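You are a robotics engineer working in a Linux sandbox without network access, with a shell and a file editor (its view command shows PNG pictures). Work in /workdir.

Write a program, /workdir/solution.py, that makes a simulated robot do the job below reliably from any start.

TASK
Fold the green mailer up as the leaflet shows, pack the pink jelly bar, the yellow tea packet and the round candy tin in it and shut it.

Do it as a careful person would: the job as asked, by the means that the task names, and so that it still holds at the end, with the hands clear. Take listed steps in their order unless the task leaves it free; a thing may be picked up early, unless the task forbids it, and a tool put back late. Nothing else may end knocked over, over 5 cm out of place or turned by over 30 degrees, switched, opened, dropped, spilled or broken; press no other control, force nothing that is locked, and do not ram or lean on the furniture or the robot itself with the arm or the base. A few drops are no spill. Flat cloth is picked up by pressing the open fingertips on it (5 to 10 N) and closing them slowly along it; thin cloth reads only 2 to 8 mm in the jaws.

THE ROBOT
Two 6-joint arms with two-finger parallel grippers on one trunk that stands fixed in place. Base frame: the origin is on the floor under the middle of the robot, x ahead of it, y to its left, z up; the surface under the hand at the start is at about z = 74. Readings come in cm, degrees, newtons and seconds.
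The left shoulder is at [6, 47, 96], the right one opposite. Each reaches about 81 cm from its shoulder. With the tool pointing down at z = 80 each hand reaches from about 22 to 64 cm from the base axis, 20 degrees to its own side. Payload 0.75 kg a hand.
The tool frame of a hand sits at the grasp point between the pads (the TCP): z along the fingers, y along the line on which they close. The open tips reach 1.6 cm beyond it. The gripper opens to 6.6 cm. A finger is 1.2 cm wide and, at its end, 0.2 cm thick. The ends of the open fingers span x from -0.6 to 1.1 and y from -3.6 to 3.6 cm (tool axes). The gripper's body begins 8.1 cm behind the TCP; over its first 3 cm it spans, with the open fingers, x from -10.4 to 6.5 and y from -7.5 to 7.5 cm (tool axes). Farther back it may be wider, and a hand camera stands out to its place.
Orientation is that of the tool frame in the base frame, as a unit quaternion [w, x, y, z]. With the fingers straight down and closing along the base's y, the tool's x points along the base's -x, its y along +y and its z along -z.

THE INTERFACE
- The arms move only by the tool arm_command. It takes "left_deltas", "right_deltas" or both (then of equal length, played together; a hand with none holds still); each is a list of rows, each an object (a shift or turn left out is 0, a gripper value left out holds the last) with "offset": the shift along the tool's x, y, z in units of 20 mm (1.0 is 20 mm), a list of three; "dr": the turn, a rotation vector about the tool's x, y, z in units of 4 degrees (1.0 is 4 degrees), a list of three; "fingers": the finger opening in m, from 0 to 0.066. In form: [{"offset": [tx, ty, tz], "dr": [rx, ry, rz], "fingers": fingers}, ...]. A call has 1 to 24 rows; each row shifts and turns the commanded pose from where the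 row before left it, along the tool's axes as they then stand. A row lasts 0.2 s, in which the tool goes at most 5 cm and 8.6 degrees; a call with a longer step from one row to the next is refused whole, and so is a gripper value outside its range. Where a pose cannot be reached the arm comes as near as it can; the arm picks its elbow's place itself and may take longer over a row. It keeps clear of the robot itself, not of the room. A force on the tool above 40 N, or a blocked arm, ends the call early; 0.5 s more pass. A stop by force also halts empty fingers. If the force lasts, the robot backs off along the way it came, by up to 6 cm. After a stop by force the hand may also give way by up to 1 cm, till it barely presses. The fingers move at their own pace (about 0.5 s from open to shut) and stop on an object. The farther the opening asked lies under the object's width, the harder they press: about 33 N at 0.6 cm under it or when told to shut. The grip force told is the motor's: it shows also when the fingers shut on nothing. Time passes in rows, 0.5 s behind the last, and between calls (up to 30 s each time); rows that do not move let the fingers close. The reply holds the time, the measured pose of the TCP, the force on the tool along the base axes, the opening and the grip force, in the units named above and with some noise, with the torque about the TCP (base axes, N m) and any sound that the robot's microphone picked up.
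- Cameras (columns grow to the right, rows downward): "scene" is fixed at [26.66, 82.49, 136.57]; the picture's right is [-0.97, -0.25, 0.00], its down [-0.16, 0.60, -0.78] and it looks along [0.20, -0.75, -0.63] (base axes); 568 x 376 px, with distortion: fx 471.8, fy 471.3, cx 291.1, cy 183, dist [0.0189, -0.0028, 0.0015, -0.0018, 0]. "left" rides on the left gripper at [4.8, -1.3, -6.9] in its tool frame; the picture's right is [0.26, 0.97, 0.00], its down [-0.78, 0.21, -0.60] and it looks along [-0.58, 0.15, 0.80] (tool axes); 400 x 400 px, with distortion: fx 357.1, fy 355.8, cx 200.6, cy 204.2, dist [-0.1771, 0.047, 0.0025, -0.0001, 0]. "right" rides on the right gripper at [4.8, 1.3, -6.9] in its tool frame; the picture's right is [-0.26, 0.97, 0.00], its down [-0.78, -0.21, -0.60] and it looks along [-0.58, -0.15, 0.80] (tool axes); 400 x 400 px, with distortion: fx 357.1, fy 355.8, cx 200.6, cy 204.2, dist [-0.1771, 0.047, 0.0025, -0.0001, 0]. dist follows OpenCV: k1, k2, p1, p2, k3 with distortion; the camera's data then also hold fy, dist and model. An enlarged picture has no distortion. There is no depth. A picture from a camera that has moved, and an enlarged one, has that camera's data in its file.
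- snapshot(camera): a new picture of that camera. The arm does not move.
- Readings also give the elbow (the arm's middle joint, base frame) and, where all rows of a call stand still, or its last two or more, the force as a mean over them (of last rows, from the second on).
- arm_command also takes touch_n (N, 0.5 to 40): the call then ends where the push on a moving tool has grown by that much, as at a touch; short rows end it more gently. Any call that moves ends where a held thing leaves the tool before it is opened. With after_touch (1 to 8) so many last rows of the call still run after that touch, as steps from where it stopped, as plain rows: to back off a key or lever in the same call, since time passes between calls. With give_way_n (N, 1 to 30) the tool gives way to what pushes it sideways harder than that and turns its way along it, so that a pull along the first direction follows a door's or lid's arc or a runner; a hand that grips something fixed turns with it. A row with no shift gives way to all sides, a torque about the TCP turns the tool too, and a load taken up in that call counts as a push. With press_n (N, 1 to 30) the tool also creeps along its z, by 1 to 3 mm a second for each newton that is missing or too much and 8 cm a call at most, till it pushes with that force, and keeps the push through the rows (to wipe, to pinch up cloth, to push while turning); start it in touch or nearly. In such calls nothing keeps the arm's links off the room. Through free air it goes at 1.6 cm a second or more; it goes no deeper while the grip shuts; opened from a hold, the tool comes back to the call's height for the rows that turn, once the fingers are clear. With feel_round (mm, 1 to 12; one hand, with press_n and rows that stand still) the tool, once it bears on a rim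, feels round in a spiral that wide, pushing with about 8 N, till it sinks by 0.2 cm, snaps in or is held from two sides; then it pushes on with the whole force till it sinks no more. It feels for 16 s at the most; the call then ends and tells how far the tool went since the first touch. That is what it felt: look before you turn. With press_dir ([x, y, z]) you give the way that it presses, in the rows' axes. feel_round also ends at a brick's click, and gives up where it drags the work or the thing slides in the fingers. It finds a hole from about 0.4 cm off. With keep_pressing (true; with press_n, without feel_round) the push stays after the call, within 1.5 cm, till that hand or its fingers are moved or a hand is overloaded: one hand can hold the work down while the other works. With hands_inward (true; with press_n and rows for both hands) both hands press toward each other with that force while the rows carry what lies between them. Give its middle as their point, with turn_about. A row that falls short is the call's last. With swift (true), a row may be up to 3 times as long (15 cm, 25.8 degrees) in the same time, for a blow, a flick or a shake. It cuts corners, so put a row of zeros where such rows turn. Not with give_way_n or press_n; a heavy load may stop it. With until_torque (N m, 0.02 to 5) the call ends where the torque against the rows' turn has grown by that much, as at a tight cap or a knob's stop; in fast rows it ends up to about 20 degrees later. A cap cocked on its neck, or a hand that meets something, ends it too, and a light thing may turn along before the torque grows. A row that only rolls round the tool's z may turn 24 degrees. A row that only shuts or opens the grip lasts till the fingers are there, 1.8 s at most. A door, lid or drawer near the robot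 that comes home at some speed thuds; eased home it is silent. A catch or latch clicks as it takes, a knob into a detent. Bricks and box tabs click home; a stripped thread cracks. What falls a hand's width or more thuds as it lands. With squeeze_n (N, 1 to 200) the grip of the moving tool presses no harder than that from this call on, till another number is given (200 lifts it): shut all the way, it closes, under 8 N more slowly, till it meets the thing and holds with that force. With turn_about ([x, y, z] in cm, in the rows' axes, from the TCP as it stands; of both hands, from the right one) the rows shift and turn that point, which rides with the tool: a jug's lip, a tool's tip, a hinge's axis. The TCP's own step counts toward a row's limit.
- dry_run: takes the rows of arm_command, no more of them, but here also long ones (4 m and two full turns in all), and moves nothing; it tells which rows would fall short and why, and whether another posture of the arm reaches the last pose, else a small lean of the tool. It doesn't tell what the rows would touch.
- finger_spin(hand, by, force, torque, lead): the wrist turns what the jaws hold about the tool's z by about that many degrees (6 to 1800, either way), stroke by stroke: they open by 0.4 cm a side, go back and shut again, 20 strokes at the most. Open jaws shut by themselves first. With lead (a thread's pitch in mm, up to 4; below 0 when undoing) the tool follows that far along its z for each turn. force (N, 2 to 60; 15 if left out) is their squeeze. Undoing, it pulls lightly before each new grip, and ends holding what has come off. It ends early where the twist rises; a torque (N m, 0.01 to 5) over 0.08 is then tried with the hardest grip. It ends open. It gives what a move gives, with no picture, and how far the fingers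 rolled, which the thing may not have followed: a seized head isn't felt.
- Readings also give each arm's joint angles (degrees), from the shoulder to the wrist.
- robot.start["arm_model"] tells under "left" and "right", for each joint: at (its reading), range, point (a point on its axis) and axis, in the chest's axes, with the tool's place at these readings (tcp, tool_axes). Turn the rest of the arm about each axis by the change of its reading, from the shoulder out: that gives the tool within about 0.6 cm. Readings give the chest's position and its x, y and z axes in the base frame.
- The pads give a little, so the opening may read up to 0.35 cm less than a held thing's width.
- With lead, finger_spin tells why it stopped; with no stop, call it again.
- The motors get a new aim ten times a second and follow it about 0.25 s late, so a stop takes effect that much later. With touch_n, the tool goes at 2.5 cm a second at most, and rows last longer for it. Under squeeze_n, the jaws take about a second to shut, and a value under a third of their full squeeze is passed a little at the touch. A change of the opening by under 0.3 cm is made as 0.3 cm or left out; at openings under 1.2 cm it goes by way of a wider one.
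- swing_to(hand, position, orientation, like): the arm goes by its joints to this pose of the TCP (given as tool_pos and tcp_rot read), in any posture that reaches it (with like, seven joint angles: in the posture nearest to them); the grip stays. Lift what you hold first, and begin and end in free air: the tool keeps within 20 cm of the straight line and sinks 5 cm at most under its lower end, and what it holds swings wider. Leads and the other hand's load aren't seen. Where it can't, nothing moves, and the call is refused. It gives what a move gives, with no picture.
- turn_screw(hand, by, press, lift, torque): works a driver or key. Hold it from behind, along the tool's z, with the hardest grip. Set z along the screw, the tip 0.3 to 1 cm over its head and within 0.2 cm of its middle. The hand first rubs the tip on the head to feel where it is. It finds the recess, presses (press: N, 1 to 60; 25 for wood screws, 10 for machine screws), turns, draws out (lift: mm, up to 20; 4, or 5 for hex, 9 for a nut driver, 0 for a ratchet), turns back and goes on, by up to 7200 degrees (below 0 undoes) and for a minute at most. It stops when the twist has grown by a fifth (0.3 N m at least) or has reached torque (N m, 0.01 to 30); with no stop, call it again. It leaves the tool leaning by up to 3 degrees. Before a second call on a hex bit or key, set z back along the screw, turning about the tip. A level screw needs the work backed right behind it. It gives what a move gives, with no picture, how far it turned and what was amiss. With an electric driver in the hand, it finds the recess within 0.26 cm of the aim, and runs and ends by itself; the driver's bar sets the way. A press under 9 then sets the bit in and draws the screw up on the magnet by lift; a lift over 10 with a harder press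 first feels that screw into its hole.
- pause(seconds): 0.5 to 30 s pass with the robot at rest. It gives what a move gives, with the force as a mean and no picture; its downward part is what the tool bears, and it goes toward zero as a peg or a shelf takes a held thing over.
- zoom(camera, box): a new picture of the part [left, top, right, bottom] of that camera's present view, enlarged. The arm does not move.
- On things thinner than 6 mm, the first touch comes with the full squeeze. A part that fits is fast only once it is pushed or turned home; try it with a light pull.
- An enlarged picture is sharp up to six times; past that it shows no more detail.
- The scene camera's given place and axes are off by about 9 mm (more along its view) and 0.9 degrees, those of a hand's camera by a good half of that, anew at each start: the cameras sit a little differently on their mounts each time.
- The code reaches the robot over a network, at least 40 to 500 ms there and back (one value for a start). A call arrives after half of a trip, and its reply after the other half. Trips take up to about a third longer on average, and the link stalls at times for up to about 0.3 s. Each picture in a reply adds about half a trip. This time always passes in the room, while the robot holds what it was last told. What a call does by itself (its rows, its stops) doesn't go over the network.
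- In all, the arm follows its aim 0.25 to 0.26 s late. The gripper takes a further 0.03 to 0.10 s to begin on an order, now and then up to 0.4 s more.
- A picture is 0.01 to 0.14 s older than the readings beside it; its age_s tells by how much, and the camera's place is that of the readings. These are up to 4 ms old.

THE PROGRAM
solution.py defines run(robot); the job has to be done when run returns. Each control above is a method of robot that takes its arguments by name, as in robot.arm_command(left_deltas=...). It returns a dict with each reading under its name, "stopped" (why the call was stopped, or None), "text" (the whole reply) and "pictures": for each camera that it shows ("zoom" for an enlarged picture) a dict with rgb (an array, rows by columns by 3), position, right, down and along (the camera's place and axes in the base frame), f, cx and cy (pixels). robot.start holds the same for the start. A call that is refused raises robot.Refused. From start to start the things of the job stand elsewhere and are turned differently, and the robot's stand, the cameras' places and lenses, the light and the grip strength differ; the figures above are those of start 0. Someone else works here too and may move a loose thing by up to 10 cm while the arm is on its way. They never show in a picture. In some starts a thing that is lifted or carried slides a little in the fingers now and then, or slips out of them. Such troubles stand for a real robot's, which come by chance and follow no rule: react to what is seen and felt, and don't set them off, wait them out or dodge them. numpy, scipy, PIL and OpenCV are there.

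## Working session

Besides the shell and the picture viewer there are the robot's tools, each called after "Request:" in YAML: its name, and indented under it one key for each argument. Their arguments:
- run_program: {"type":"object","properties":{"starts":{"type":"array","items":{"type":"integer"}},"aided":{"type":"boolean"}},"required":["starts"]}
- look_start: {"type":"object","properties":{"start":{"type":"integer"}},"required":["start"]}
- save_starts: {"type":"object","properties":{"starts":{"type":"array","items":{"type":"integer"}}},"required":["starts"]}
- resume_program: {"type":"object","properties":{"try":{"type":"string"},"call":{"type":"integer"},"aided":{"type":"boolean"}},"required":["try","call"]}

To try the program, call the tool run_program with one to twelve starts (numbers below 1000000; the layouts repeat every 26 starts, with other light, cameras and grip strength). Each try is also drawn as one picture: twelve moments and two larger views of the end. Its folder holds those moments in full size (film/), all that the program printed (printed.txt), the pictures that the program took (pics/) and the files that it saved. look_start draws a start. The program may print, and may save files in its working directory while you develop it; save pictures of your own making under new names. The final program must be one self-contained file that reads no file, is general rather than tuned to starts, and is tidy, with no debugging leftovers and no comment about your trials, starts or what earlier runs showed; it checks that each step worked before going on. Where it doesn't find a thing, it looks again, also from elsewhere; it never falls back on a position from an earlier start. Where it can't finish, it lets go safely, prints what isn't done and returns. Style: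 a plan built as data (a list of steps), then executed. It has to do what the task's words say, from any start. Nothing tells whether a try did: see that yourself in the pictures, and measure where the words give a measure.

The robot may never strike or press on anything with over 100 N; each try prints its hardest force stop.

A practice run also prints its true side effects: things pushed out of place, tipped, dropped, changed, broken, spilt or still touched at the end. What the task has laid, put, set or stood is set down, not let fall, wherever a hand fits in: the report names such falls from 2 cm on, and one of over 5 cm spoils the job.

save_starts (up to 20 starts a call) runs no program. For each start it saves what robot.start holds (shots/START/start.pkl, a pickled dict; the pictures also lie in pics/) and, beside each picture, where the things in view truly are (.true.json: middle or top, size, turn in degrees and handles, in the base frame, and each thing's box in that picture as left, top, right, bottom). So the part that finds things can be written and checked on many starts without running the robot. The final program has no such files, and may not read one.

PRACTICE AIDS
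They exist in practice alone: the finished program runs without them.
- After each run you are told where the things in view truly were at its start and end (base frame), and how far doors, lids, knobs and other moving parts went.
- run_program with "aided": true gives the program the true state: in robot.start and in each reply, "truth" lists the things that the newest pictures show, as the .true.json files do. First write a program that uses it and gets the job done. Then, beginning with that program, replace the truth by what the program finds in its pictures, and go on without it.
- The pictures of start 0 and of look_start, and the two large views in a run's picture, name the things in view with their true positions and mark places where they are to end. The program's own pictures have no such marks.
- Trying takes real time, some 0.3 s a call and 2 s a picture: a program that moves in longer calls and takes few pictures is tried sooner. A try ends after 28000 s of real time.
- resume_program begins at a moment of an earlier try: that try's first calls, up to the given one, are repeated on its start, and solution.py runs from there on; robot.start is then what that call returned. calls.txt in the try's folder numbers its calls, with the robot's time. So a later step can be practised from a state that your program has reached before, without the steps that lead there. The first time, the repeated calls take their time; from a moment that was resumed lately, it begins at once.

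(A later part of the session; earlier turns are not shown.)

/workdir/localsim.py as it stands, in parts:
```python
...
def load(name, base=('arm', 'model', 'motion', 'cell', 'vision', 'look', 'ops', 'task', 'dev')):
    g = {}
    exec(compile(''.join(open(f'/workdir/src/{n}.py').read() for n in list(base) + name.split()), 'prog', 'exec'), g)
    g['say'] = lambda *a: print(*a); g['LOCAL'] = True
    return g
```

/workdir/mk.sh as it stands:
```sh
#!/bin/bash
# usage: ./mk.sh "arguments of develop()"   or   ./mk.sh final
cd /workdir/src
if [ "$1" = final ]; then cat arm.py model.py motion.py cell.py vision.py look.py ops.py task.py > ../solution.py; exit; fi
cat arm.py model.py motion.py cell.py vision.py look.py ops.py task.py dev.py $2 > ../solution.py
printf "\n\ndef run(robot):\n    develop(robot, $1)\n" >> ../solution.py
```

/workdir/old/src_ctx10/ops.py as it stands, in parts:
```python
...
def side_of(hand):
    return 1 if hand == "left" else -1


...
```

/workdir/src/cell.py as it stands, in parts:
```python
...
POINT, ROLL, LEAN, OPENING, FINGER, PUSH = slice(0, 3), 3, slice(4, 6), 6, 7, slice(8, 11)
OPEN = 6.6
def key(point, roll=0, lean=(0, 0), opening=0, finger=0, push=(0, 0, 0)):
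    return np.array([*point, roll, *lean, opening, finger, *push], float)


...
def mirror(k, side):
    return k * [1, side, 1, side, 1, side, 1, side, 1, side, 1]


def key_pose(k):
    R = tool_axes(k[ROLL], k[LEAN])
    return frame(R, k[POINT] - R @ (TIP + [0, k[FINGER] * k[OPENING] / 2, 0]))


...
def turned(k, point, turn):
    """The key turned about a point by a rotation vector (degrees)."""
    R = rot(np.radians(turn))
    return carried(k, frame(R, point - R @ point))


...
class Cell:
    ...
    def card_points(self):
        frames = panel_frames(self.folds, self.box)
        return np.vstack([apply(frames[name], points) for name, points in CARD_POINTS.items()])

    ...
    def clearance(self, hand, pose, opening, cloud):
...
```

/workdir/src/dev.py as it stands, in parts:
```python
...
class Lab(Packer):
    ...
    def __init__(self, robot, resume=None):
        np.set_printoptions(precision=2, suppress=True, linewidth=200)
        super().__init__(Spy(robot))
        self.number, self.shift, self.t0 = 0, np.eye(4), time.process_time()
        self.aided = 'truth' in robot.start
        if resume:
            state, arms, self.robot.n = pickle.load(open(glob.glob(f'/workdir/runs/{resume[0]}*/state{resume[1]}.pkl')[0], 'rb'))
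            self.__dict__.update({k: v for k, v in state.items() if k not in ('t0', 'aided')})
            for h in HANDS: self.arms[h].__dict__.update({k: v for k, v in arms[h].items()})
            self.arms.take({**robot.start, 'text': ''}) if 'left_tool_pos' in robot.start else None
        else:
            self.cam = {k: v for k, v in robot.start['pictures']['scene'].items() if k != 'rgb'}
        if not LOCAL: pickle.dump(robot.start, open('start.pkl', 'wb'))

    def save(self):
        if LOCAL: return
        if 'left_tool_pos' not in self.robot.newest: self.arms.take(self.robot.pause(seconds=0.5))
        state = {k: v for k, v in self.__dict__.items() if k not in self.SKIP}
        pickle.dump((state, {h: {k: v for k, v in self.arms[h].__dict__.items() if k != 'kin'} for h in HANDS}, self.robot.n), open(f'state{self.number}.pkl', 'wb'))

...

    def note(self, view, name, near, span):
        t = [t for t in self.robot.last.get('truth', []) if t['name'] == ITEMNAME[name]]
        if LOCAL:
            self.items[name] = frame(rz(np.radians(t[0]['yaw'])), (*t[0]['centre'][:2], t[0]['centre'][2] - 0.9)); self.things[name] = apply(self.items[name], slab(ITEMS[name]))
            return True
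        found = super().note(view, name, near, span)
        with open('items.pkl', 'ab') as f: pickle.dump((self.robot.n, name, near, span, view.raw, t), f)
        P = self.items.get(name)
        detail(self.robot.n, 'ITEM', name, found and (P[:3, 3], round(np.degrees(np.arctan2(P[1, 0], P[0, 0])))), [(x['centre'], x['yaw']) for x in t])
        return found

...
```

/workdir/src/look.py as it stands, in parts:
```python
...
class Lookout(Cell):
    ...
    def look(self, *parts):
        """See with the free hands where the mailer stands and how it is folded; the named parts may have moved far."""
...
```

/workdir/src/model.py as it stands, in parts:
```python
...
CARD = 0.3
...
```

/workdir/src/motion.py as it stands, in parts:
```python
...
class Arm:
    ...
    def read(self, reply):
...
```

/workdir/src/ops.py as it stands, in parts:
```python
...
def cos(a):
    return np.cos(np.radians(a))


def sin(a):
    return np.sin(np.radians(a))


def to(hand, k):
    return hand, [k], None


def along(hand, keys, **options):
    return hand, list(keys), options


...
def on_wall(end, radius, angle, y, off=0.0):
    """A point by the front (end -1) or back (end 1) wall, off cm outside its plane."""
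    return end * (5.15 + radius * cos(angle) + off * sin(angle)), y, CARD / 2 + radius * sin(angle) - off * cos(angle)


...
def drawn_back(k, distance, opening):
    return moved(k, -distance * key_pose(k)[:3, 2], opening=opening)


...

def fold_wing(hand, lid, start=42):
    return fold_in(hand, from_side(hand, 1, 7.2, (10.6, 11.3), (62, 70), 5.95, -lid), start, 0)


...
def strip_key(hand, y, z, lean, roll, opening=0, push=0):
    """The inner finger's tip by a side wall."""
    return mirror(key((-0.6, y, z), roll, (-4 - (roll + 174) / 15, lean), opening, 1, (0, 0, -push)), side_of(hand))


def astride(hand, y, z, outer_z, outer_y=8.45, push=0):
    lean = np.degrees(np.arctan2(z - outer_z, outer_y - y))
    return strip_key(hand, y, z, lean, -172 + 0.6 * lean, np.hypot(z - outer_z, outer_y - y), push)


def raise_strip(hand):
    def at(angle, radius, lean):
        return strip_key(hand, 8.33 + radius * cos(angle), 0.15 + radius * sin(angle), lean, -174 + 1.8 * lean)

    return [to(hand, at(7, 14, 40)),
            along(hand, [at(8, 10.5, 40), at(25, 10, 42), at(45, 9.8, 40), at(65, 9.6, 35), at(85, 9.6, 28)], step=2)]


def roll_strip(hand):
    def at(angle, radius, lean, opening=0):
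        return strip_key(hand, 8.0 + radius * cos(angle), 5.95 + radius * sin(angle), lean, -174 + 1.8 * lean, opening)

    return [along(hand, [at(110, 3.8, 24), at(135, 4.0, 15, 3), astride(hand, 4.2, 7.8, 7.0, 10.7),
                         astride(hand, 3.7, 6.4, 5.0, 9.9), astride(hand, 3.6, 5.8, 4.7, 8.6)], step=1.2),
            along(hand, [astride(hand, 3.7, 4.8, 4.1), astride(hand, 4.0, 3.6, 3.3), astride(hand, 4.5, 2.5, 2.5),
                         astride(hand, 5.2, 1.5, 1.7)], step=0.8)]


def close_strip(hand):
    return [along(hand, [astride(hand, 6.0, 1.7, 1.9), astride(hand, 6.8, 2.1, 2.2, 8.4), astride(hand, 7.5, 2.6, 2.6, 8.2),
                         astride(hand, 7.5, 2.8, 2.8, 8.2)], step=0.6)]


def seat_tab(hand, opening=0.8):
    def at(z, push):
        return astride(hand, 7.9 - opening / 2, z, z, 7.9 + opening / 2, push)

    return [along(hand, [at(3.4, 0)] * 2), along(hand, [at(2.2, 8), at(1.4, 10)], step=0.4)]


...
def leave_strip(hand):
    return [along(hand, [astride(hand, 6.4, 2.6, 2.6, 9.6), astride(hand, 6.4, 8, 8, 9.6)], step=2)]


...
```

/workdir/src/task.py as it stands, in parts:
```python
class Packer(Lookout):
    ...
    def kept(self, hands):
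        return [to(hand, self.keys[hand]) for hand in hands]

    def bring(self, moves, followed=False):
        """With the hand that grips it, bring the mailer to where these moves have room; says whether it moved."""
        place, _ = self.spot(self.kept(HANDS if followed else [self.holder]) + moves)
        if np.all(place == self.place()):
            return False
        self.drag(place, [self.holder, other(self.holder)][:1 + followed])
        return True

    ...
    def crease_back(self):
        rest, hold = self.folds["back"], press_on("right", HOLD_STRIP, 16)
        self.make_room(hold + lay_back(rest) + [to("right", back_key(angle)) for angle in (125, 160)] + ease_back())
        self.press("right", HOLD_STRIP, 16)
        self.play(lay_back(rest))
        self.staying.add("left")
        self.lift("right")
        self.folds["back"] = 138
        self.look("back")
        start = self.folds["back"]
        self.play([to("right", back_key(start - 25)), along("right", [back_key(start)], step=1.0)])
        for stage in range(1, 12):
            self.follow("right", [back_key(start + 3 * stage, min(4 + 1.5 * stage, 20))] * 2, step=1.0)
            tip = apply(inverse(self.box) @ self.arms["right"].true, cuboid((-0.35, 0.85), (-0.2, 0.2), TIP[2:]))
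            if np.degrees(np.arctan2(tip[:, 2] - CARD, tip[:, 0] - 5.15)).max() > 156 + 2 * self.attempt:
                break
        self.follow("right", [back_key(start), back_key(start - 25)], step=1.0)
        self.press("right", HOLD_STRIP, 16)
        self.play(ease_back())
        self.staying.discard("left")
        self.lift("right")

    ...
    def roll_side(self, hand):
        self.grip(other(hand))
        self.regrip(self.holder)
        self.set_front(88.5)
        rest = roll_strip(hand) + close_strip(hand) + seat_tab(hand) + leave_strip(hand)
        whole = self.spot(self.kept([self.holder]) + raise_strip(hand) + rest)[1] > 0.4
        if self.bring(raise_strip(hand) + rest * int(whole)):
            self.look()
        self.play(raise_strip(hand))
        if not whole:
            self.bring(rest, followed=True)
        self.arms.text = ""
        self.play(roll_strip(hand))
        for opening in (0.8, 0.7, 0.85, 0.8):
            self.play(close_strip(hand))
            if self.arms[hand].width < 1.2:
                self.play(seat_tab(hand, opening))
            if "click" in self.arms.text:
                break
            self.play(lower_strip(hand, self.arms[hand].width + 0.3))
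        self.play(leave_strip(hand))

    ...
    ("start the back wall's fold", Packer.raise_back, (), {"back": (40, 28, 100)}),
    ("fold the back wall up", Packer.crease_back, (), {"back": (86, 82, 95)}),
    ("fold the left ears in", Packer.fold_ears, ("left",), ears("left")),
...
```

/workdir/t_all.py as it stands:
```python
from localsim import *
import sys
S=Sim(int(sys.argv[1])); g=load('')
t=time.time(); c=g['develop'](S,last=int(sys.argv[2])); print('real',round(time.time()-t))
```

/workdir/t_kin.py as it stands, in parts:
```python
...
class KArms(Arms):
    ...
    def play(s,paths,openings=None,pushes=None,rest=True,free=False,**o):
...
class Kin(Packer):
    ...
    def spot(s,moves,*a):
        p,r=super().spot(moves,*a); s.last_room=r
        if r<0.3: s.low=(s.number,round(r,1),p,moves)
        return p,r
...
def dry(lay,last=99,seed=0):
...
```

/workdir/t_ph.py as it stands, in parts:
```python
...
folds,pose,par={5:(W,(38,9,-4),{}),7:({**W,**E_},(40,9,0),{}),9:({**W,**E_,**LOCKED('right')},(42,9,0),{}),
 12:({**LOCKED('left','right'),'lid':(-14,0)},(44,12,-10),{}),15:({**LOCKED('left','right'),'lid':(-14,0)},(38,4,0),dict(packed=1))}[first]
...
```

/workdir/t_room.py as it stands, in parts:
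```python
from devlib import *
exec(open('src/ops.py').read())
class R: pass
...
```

```bash
cd /workdir; python - <<'P'
p='src/ops.py'; s=open(p).read()
s=s.replace('''def fold_wing(hand, lid, start=42):''','''def right_back(hand, start):
    """Push the back wall upright from behind with the outer finger."""
    def at(angle, away=0):
        k = drawn_back(key(on_wall(1, 4.4, 90, 7.0, 0.15), -90, (0, 55), OPEN, 1), away, OPEN)
        return mirror(turned(k, (5.15, 0, CARD / 2), (0, 90 - angle, 0)), side_of(hand))

    return [to(hand, at(start - 12, 4)), along(hand, [at(start - 12), at(96), at(96), at(start - 8), at(start - 8, 4)], step=1.0)]


def fold_wing(hand, lid, start=42):''')
s=s.replace('''def roll_strip(hand):
    def at(angle, radius, lean, opening=0):
        return strip_key(hand, 8.0 + radius * cos(angle), 5.95 + radius * sin(angle), lean, -174 + 1.8 * lean, opening)

    return [along(hand, [at(110, 3.8, 24), at(135, 4.0, 15, 3), astride(hand, 4.2, 7.8, 7.0, 10.7),
                         astride(hand, 3.7, 6.4, 5.0, 9.9), astride(hand, 3.6, 5.8, 4.7, 8.6)], step=1.2),
            along(hand, [astride(hand, 3.7, 4.8, 4.1), astride(hand, 4.0, 3.6, 3.3), astride(hand, 4.5, 2.5, 2.5),
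                         astride(hand, 5.2, 1.5, 1.7)], step=0.8)]
''','''def curl_strip(hand):
    def at(angle, radius, lean, opening=0):
        return strip_key(hand, 8.0 + radius * cos(angle), 5.95 + radius * sin(angle), lean, -174 + 1.8 * lean, opening)

    return [along(hand, [at(110, 3.8, 24), at(135, 4.0, 15, 3), astride(hand, 4.2, 7.8, 7.0, 10.7),
                         astride(hand, 3.7, 6.4, 5.0, 9.9), astride(hand, 3.6, 5.8, 4.7, 8.6)], step=1.2)]


def take_curled(hand, outer, slope):
    """Come astride a strip that is curled already, its inner wall at this slope, and set its outer wall up."""
    def at(part, spare=0.15):
        a, b = outer + part * (90 - outer), slope + part * (185 - slope)
        y, z = 8.33 + 5.8 * cos(a) + 0.6 * cos(b - 50), 0.15 + 5.8 * sin(a) + 0.6 * sin(b - 50)
        return astride(hand, y + 3.5 * cos(b) + spare * sin(b), z + 3.5 * sin(b) - spare * cos(b),
                       0.15 + 4.7 * sin(a) - spare * cos(a), 8.33 + 4.7 * cos(a) + spare * sin(a))

    return [to(hand, drawn_back(at(0, 0.8), 3.5, min(at(0, 0.8)[OPENING], OPEN))),
            along(hand, [at(0, 0.8), at(0), at(0.33), at(0.67), at(1), astride(hand, 3.6, 5.8, 4.7, 8.6)], step=1.0)]


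def roll_strip(hand):
    return [along(hand, [astride(hand, 3.7, 4.8, 4.1), astride(hand, 4.0, 3.6, 3.3), astride(hand, 4.5, 2.5, 2.5),
                         astride(hand, 5.2, 1.5, 1.7)], step=0.8)]
''')
s=s.replace("np.hypot(z - outer_z, outer_y - y), push)","min(np.hypot(z - outer_z, outer_y - y), OPEN), push)")
s=s.replace("drawn_back(at(0, 0.8), 3.5, min(at(0, 0.8)[OPENING], OPEN))","drawn_back(at(0, 0.8), 3.5, at(0, 0.8)[OPENING])")
open(p,'w').write(s)
p='src/task.py'; s=open(p).read()
a=s.index('        rest = roll_strip(hand) + close_strip'); b=s.index('        for opening in (0.8, 0.7')
s=s[:a]+'''        outer, slope = np.cumsum([self.folds[f"{hand} {part}"] for part in ("outer", "top", "inner")])[[0, 2]]
        first, then = (raise_strip(hand), curl_strip(hand)) if slope < 125 else (take_curled(hand, outer, slope), [])
        if self.folds["back"] < 87:
            first = right_back(hand, self.folds["back"]) + first
        rest = then + roll_strip(hand) + close_strip(hand) + seat_tab(hand) + leave_strip(hand)
        whole = self.spot(self.kept([self.holder]) + first + rest)[1] > 0.4
        if self.bring(first + rest * int(whole)):
            self.look()
        self.play(first)
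        if not whole:
            self.bring(rest, followed=True)
        self.arms.text = ""
        self.play(then + roll_strip(hand))
'''+s[b:]
s=s.replace('''.max() > 156 + 2 * self.attempt:
                break''','''.max() > 162 + 2 * self.attempt:
                break
            if np.linalg.norm(self.arms["right"].force) > 34:
                break''')
s=s.replace('{"back": (86, 82, 95)}','{"back": (89, 82, 97)}')
open(p,'w').write(s)
P
cat v/k1.txt v/k2.txt | grep -E "^(11|12|13|23|24|25) " | cut -c1-330; cat t_ph.py; cat > t_x.py <<'P'
from devlib import *
import t_kin
c=t_kin.dry(6,7)
c.folds.update({'back':80,'front':88})
def chk(moves,folds):
    c.folds.update(folds); cloud=c.card_points()
    for h,keys,o in moves:
        print([round(float(c.clearance(h,c.box@key_pose(k),k[OPENING],cloud)),1) for k in keys],[ (k[LEAN].round().tolist(),round(k[OPENING],1)) for k in keys][:2])
chk(right_back('right',80),{})
for o,t,i in((52,34,72),(50,25,50),(45,40,80)):
    chk(take_curled('right',o,o+t+i),{'right outer':o,'right top':t,'right inner':i})
P
python t_x.py
```

```text
11 sim805 cpu14 gap-1.3@15  d8 
23 sim878 cpu16 gap0.4@11 s2 d14 4:0.1(l.roll,l.leaflet,r.body) 8:-0.2(r.reach,r.j2,r.roll,r.board) 10:0.0(r.reach,c.board) 12:0.3(l.body,r.reach) 13:0.3(l.body) 14:0.3(l.body)
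from localsim import *
import sys
first,last=int(sys.argv[2]),int(sys.argv[3])
W={'front':(79,146),'back':(86,158)}
E_={f'{s} {w} ear':(88,163) for s in HANDS for w in('front','back')}
folds,pose,par={5:(W,(38,9,-4),{}),7:({**W,**E_},(40,9,0),{}),9:({**W,**E_,**LOCKED('right')},(42,9,0),{}),
 12:({**LOCKED('left','right'),'lid':(-14,0)},(44,12,-10),{}),15:({**LOCKED('left','right'),'lid':(-14,0)},(38,4,0),dict(packed=1))}[first]
S=Sim(int(sys.argv[1]),pose=pose,folds=folds,**par); g=load('')
if 'lid' in folds: S.rest[NAMES.index('lid')-1]=-14
def prepare(c): c.explore(); c.look()
t=time.time(); c=g['develop'](S,first=first,last=last,prepare=prepare); print('real',round(time.time()-t))
6 sim458 cpu8 gap1.6@1 s2 d3 
[1.4] [([15.0, -56.0], np.float64(6.6))]
[0.7, -0.5, -0.5, 0.5, 1.0] [([15.0, -56.0], np.float64(6.6)), ([-4.0, -55.0], np.float64(6.6))]
[1.9] [([-6.0, -52.0], np.float64(5.0))]
[-0.1, -0.4, -0.3, -0.2, -0.4, -0.4] [([-6.0, -52.0], np.float64(5.0)), ([-6.0, -47.0], np.float64(4.1))]
[2.5] [([-7.0, -78.0], np.float64(5.4))]
[0.1, -0.2, -0.4, -0.5, -0.6, -0.7] [([-7.0, -78.0], np.float64(5.4)), ([-7.0, -76.0], np.float64(4.6))]
[1.7] [([-6.0, -48.0], np.float64(4.8))]
[-0.1, -0.3, -0.2, -0.1, -0.2, -0.2] [([-6.0, -48.0], np.float64(4.8)), ([-6.0, -40.0], np.float64(3.8))]
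```

```bash
cd /workdir; python - <<'P'
p='src/dev.py'; s=open(p).read()
s=s.replace('''        if resume:
            state, arms, self.robot.n = pickle.load(open(glob.glob(f'/workdir/runs/{resume[0]}*/state{resume[1]}.pkl')[0], 'rb'))
''','''        if resume:
            saved = [pickle.load(open(f, 'rb')) for f in glob.glob(f'/workdir/runs/{resume}*/state*.pkl')]
            state, arms, self.robot.n = min(saved, key=lambda e: abs(e[0]['clock'] - robot.start['time']) + 10 * np.linalg.norm(e[1]['left']['pose'][:3, 3] - robot.start['left_tool_pos']))
''')
s=s.replace('''        state = {k: v for k, v in self.__dict__.items() if k not in self.SKIP}
''','''        self.clock = self.robot.last['time']
        state = {k: v for k, v in self.__dict__.items() if k not in self.SKIP}
''')
s=s.replace("    def note(self, view, name, near, span):\n        t = [t for t in self.robot.last.get('truth', []) if","    def note(self, view, name, near, span):\n        t = [t for t in self.robot.last.get('truth', []) if")
open(p,'w').write(s)
P
cat v/k1.txt v/k2.txt | grep -E "^(12|13|24|25) " | cut -c1-430; pgrep -fa t_kin; timeout 300 python t_all.py 6 2 2>&1 | tail -3; ./mk.sh ""; python -c "exec(open('solution.py').read())"
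```

```text
12 sim875 cpu17 gap-1.3@15 s2 d14 4:-0.1(l.roll,l.leaflet,r.reach,r.body,r.board) 8:-0.2(l.pitch,l.body,r.reach,r.j2,r.board)
24 sim859 cpu17 gap-1.3@15 s2 d13 1:0.3(c.board) 8:0.2(r.board) 10:0.3(c.board)
50 LOOK ('front',) moved [ 0.13 -0.07] 0.8 [32.91, 7.29, 74.15] -74.2 t0 fw=80
2 [41] fold the front wall up x1 t=148 cpu=39 [33  7 16] f=80
real 39
```

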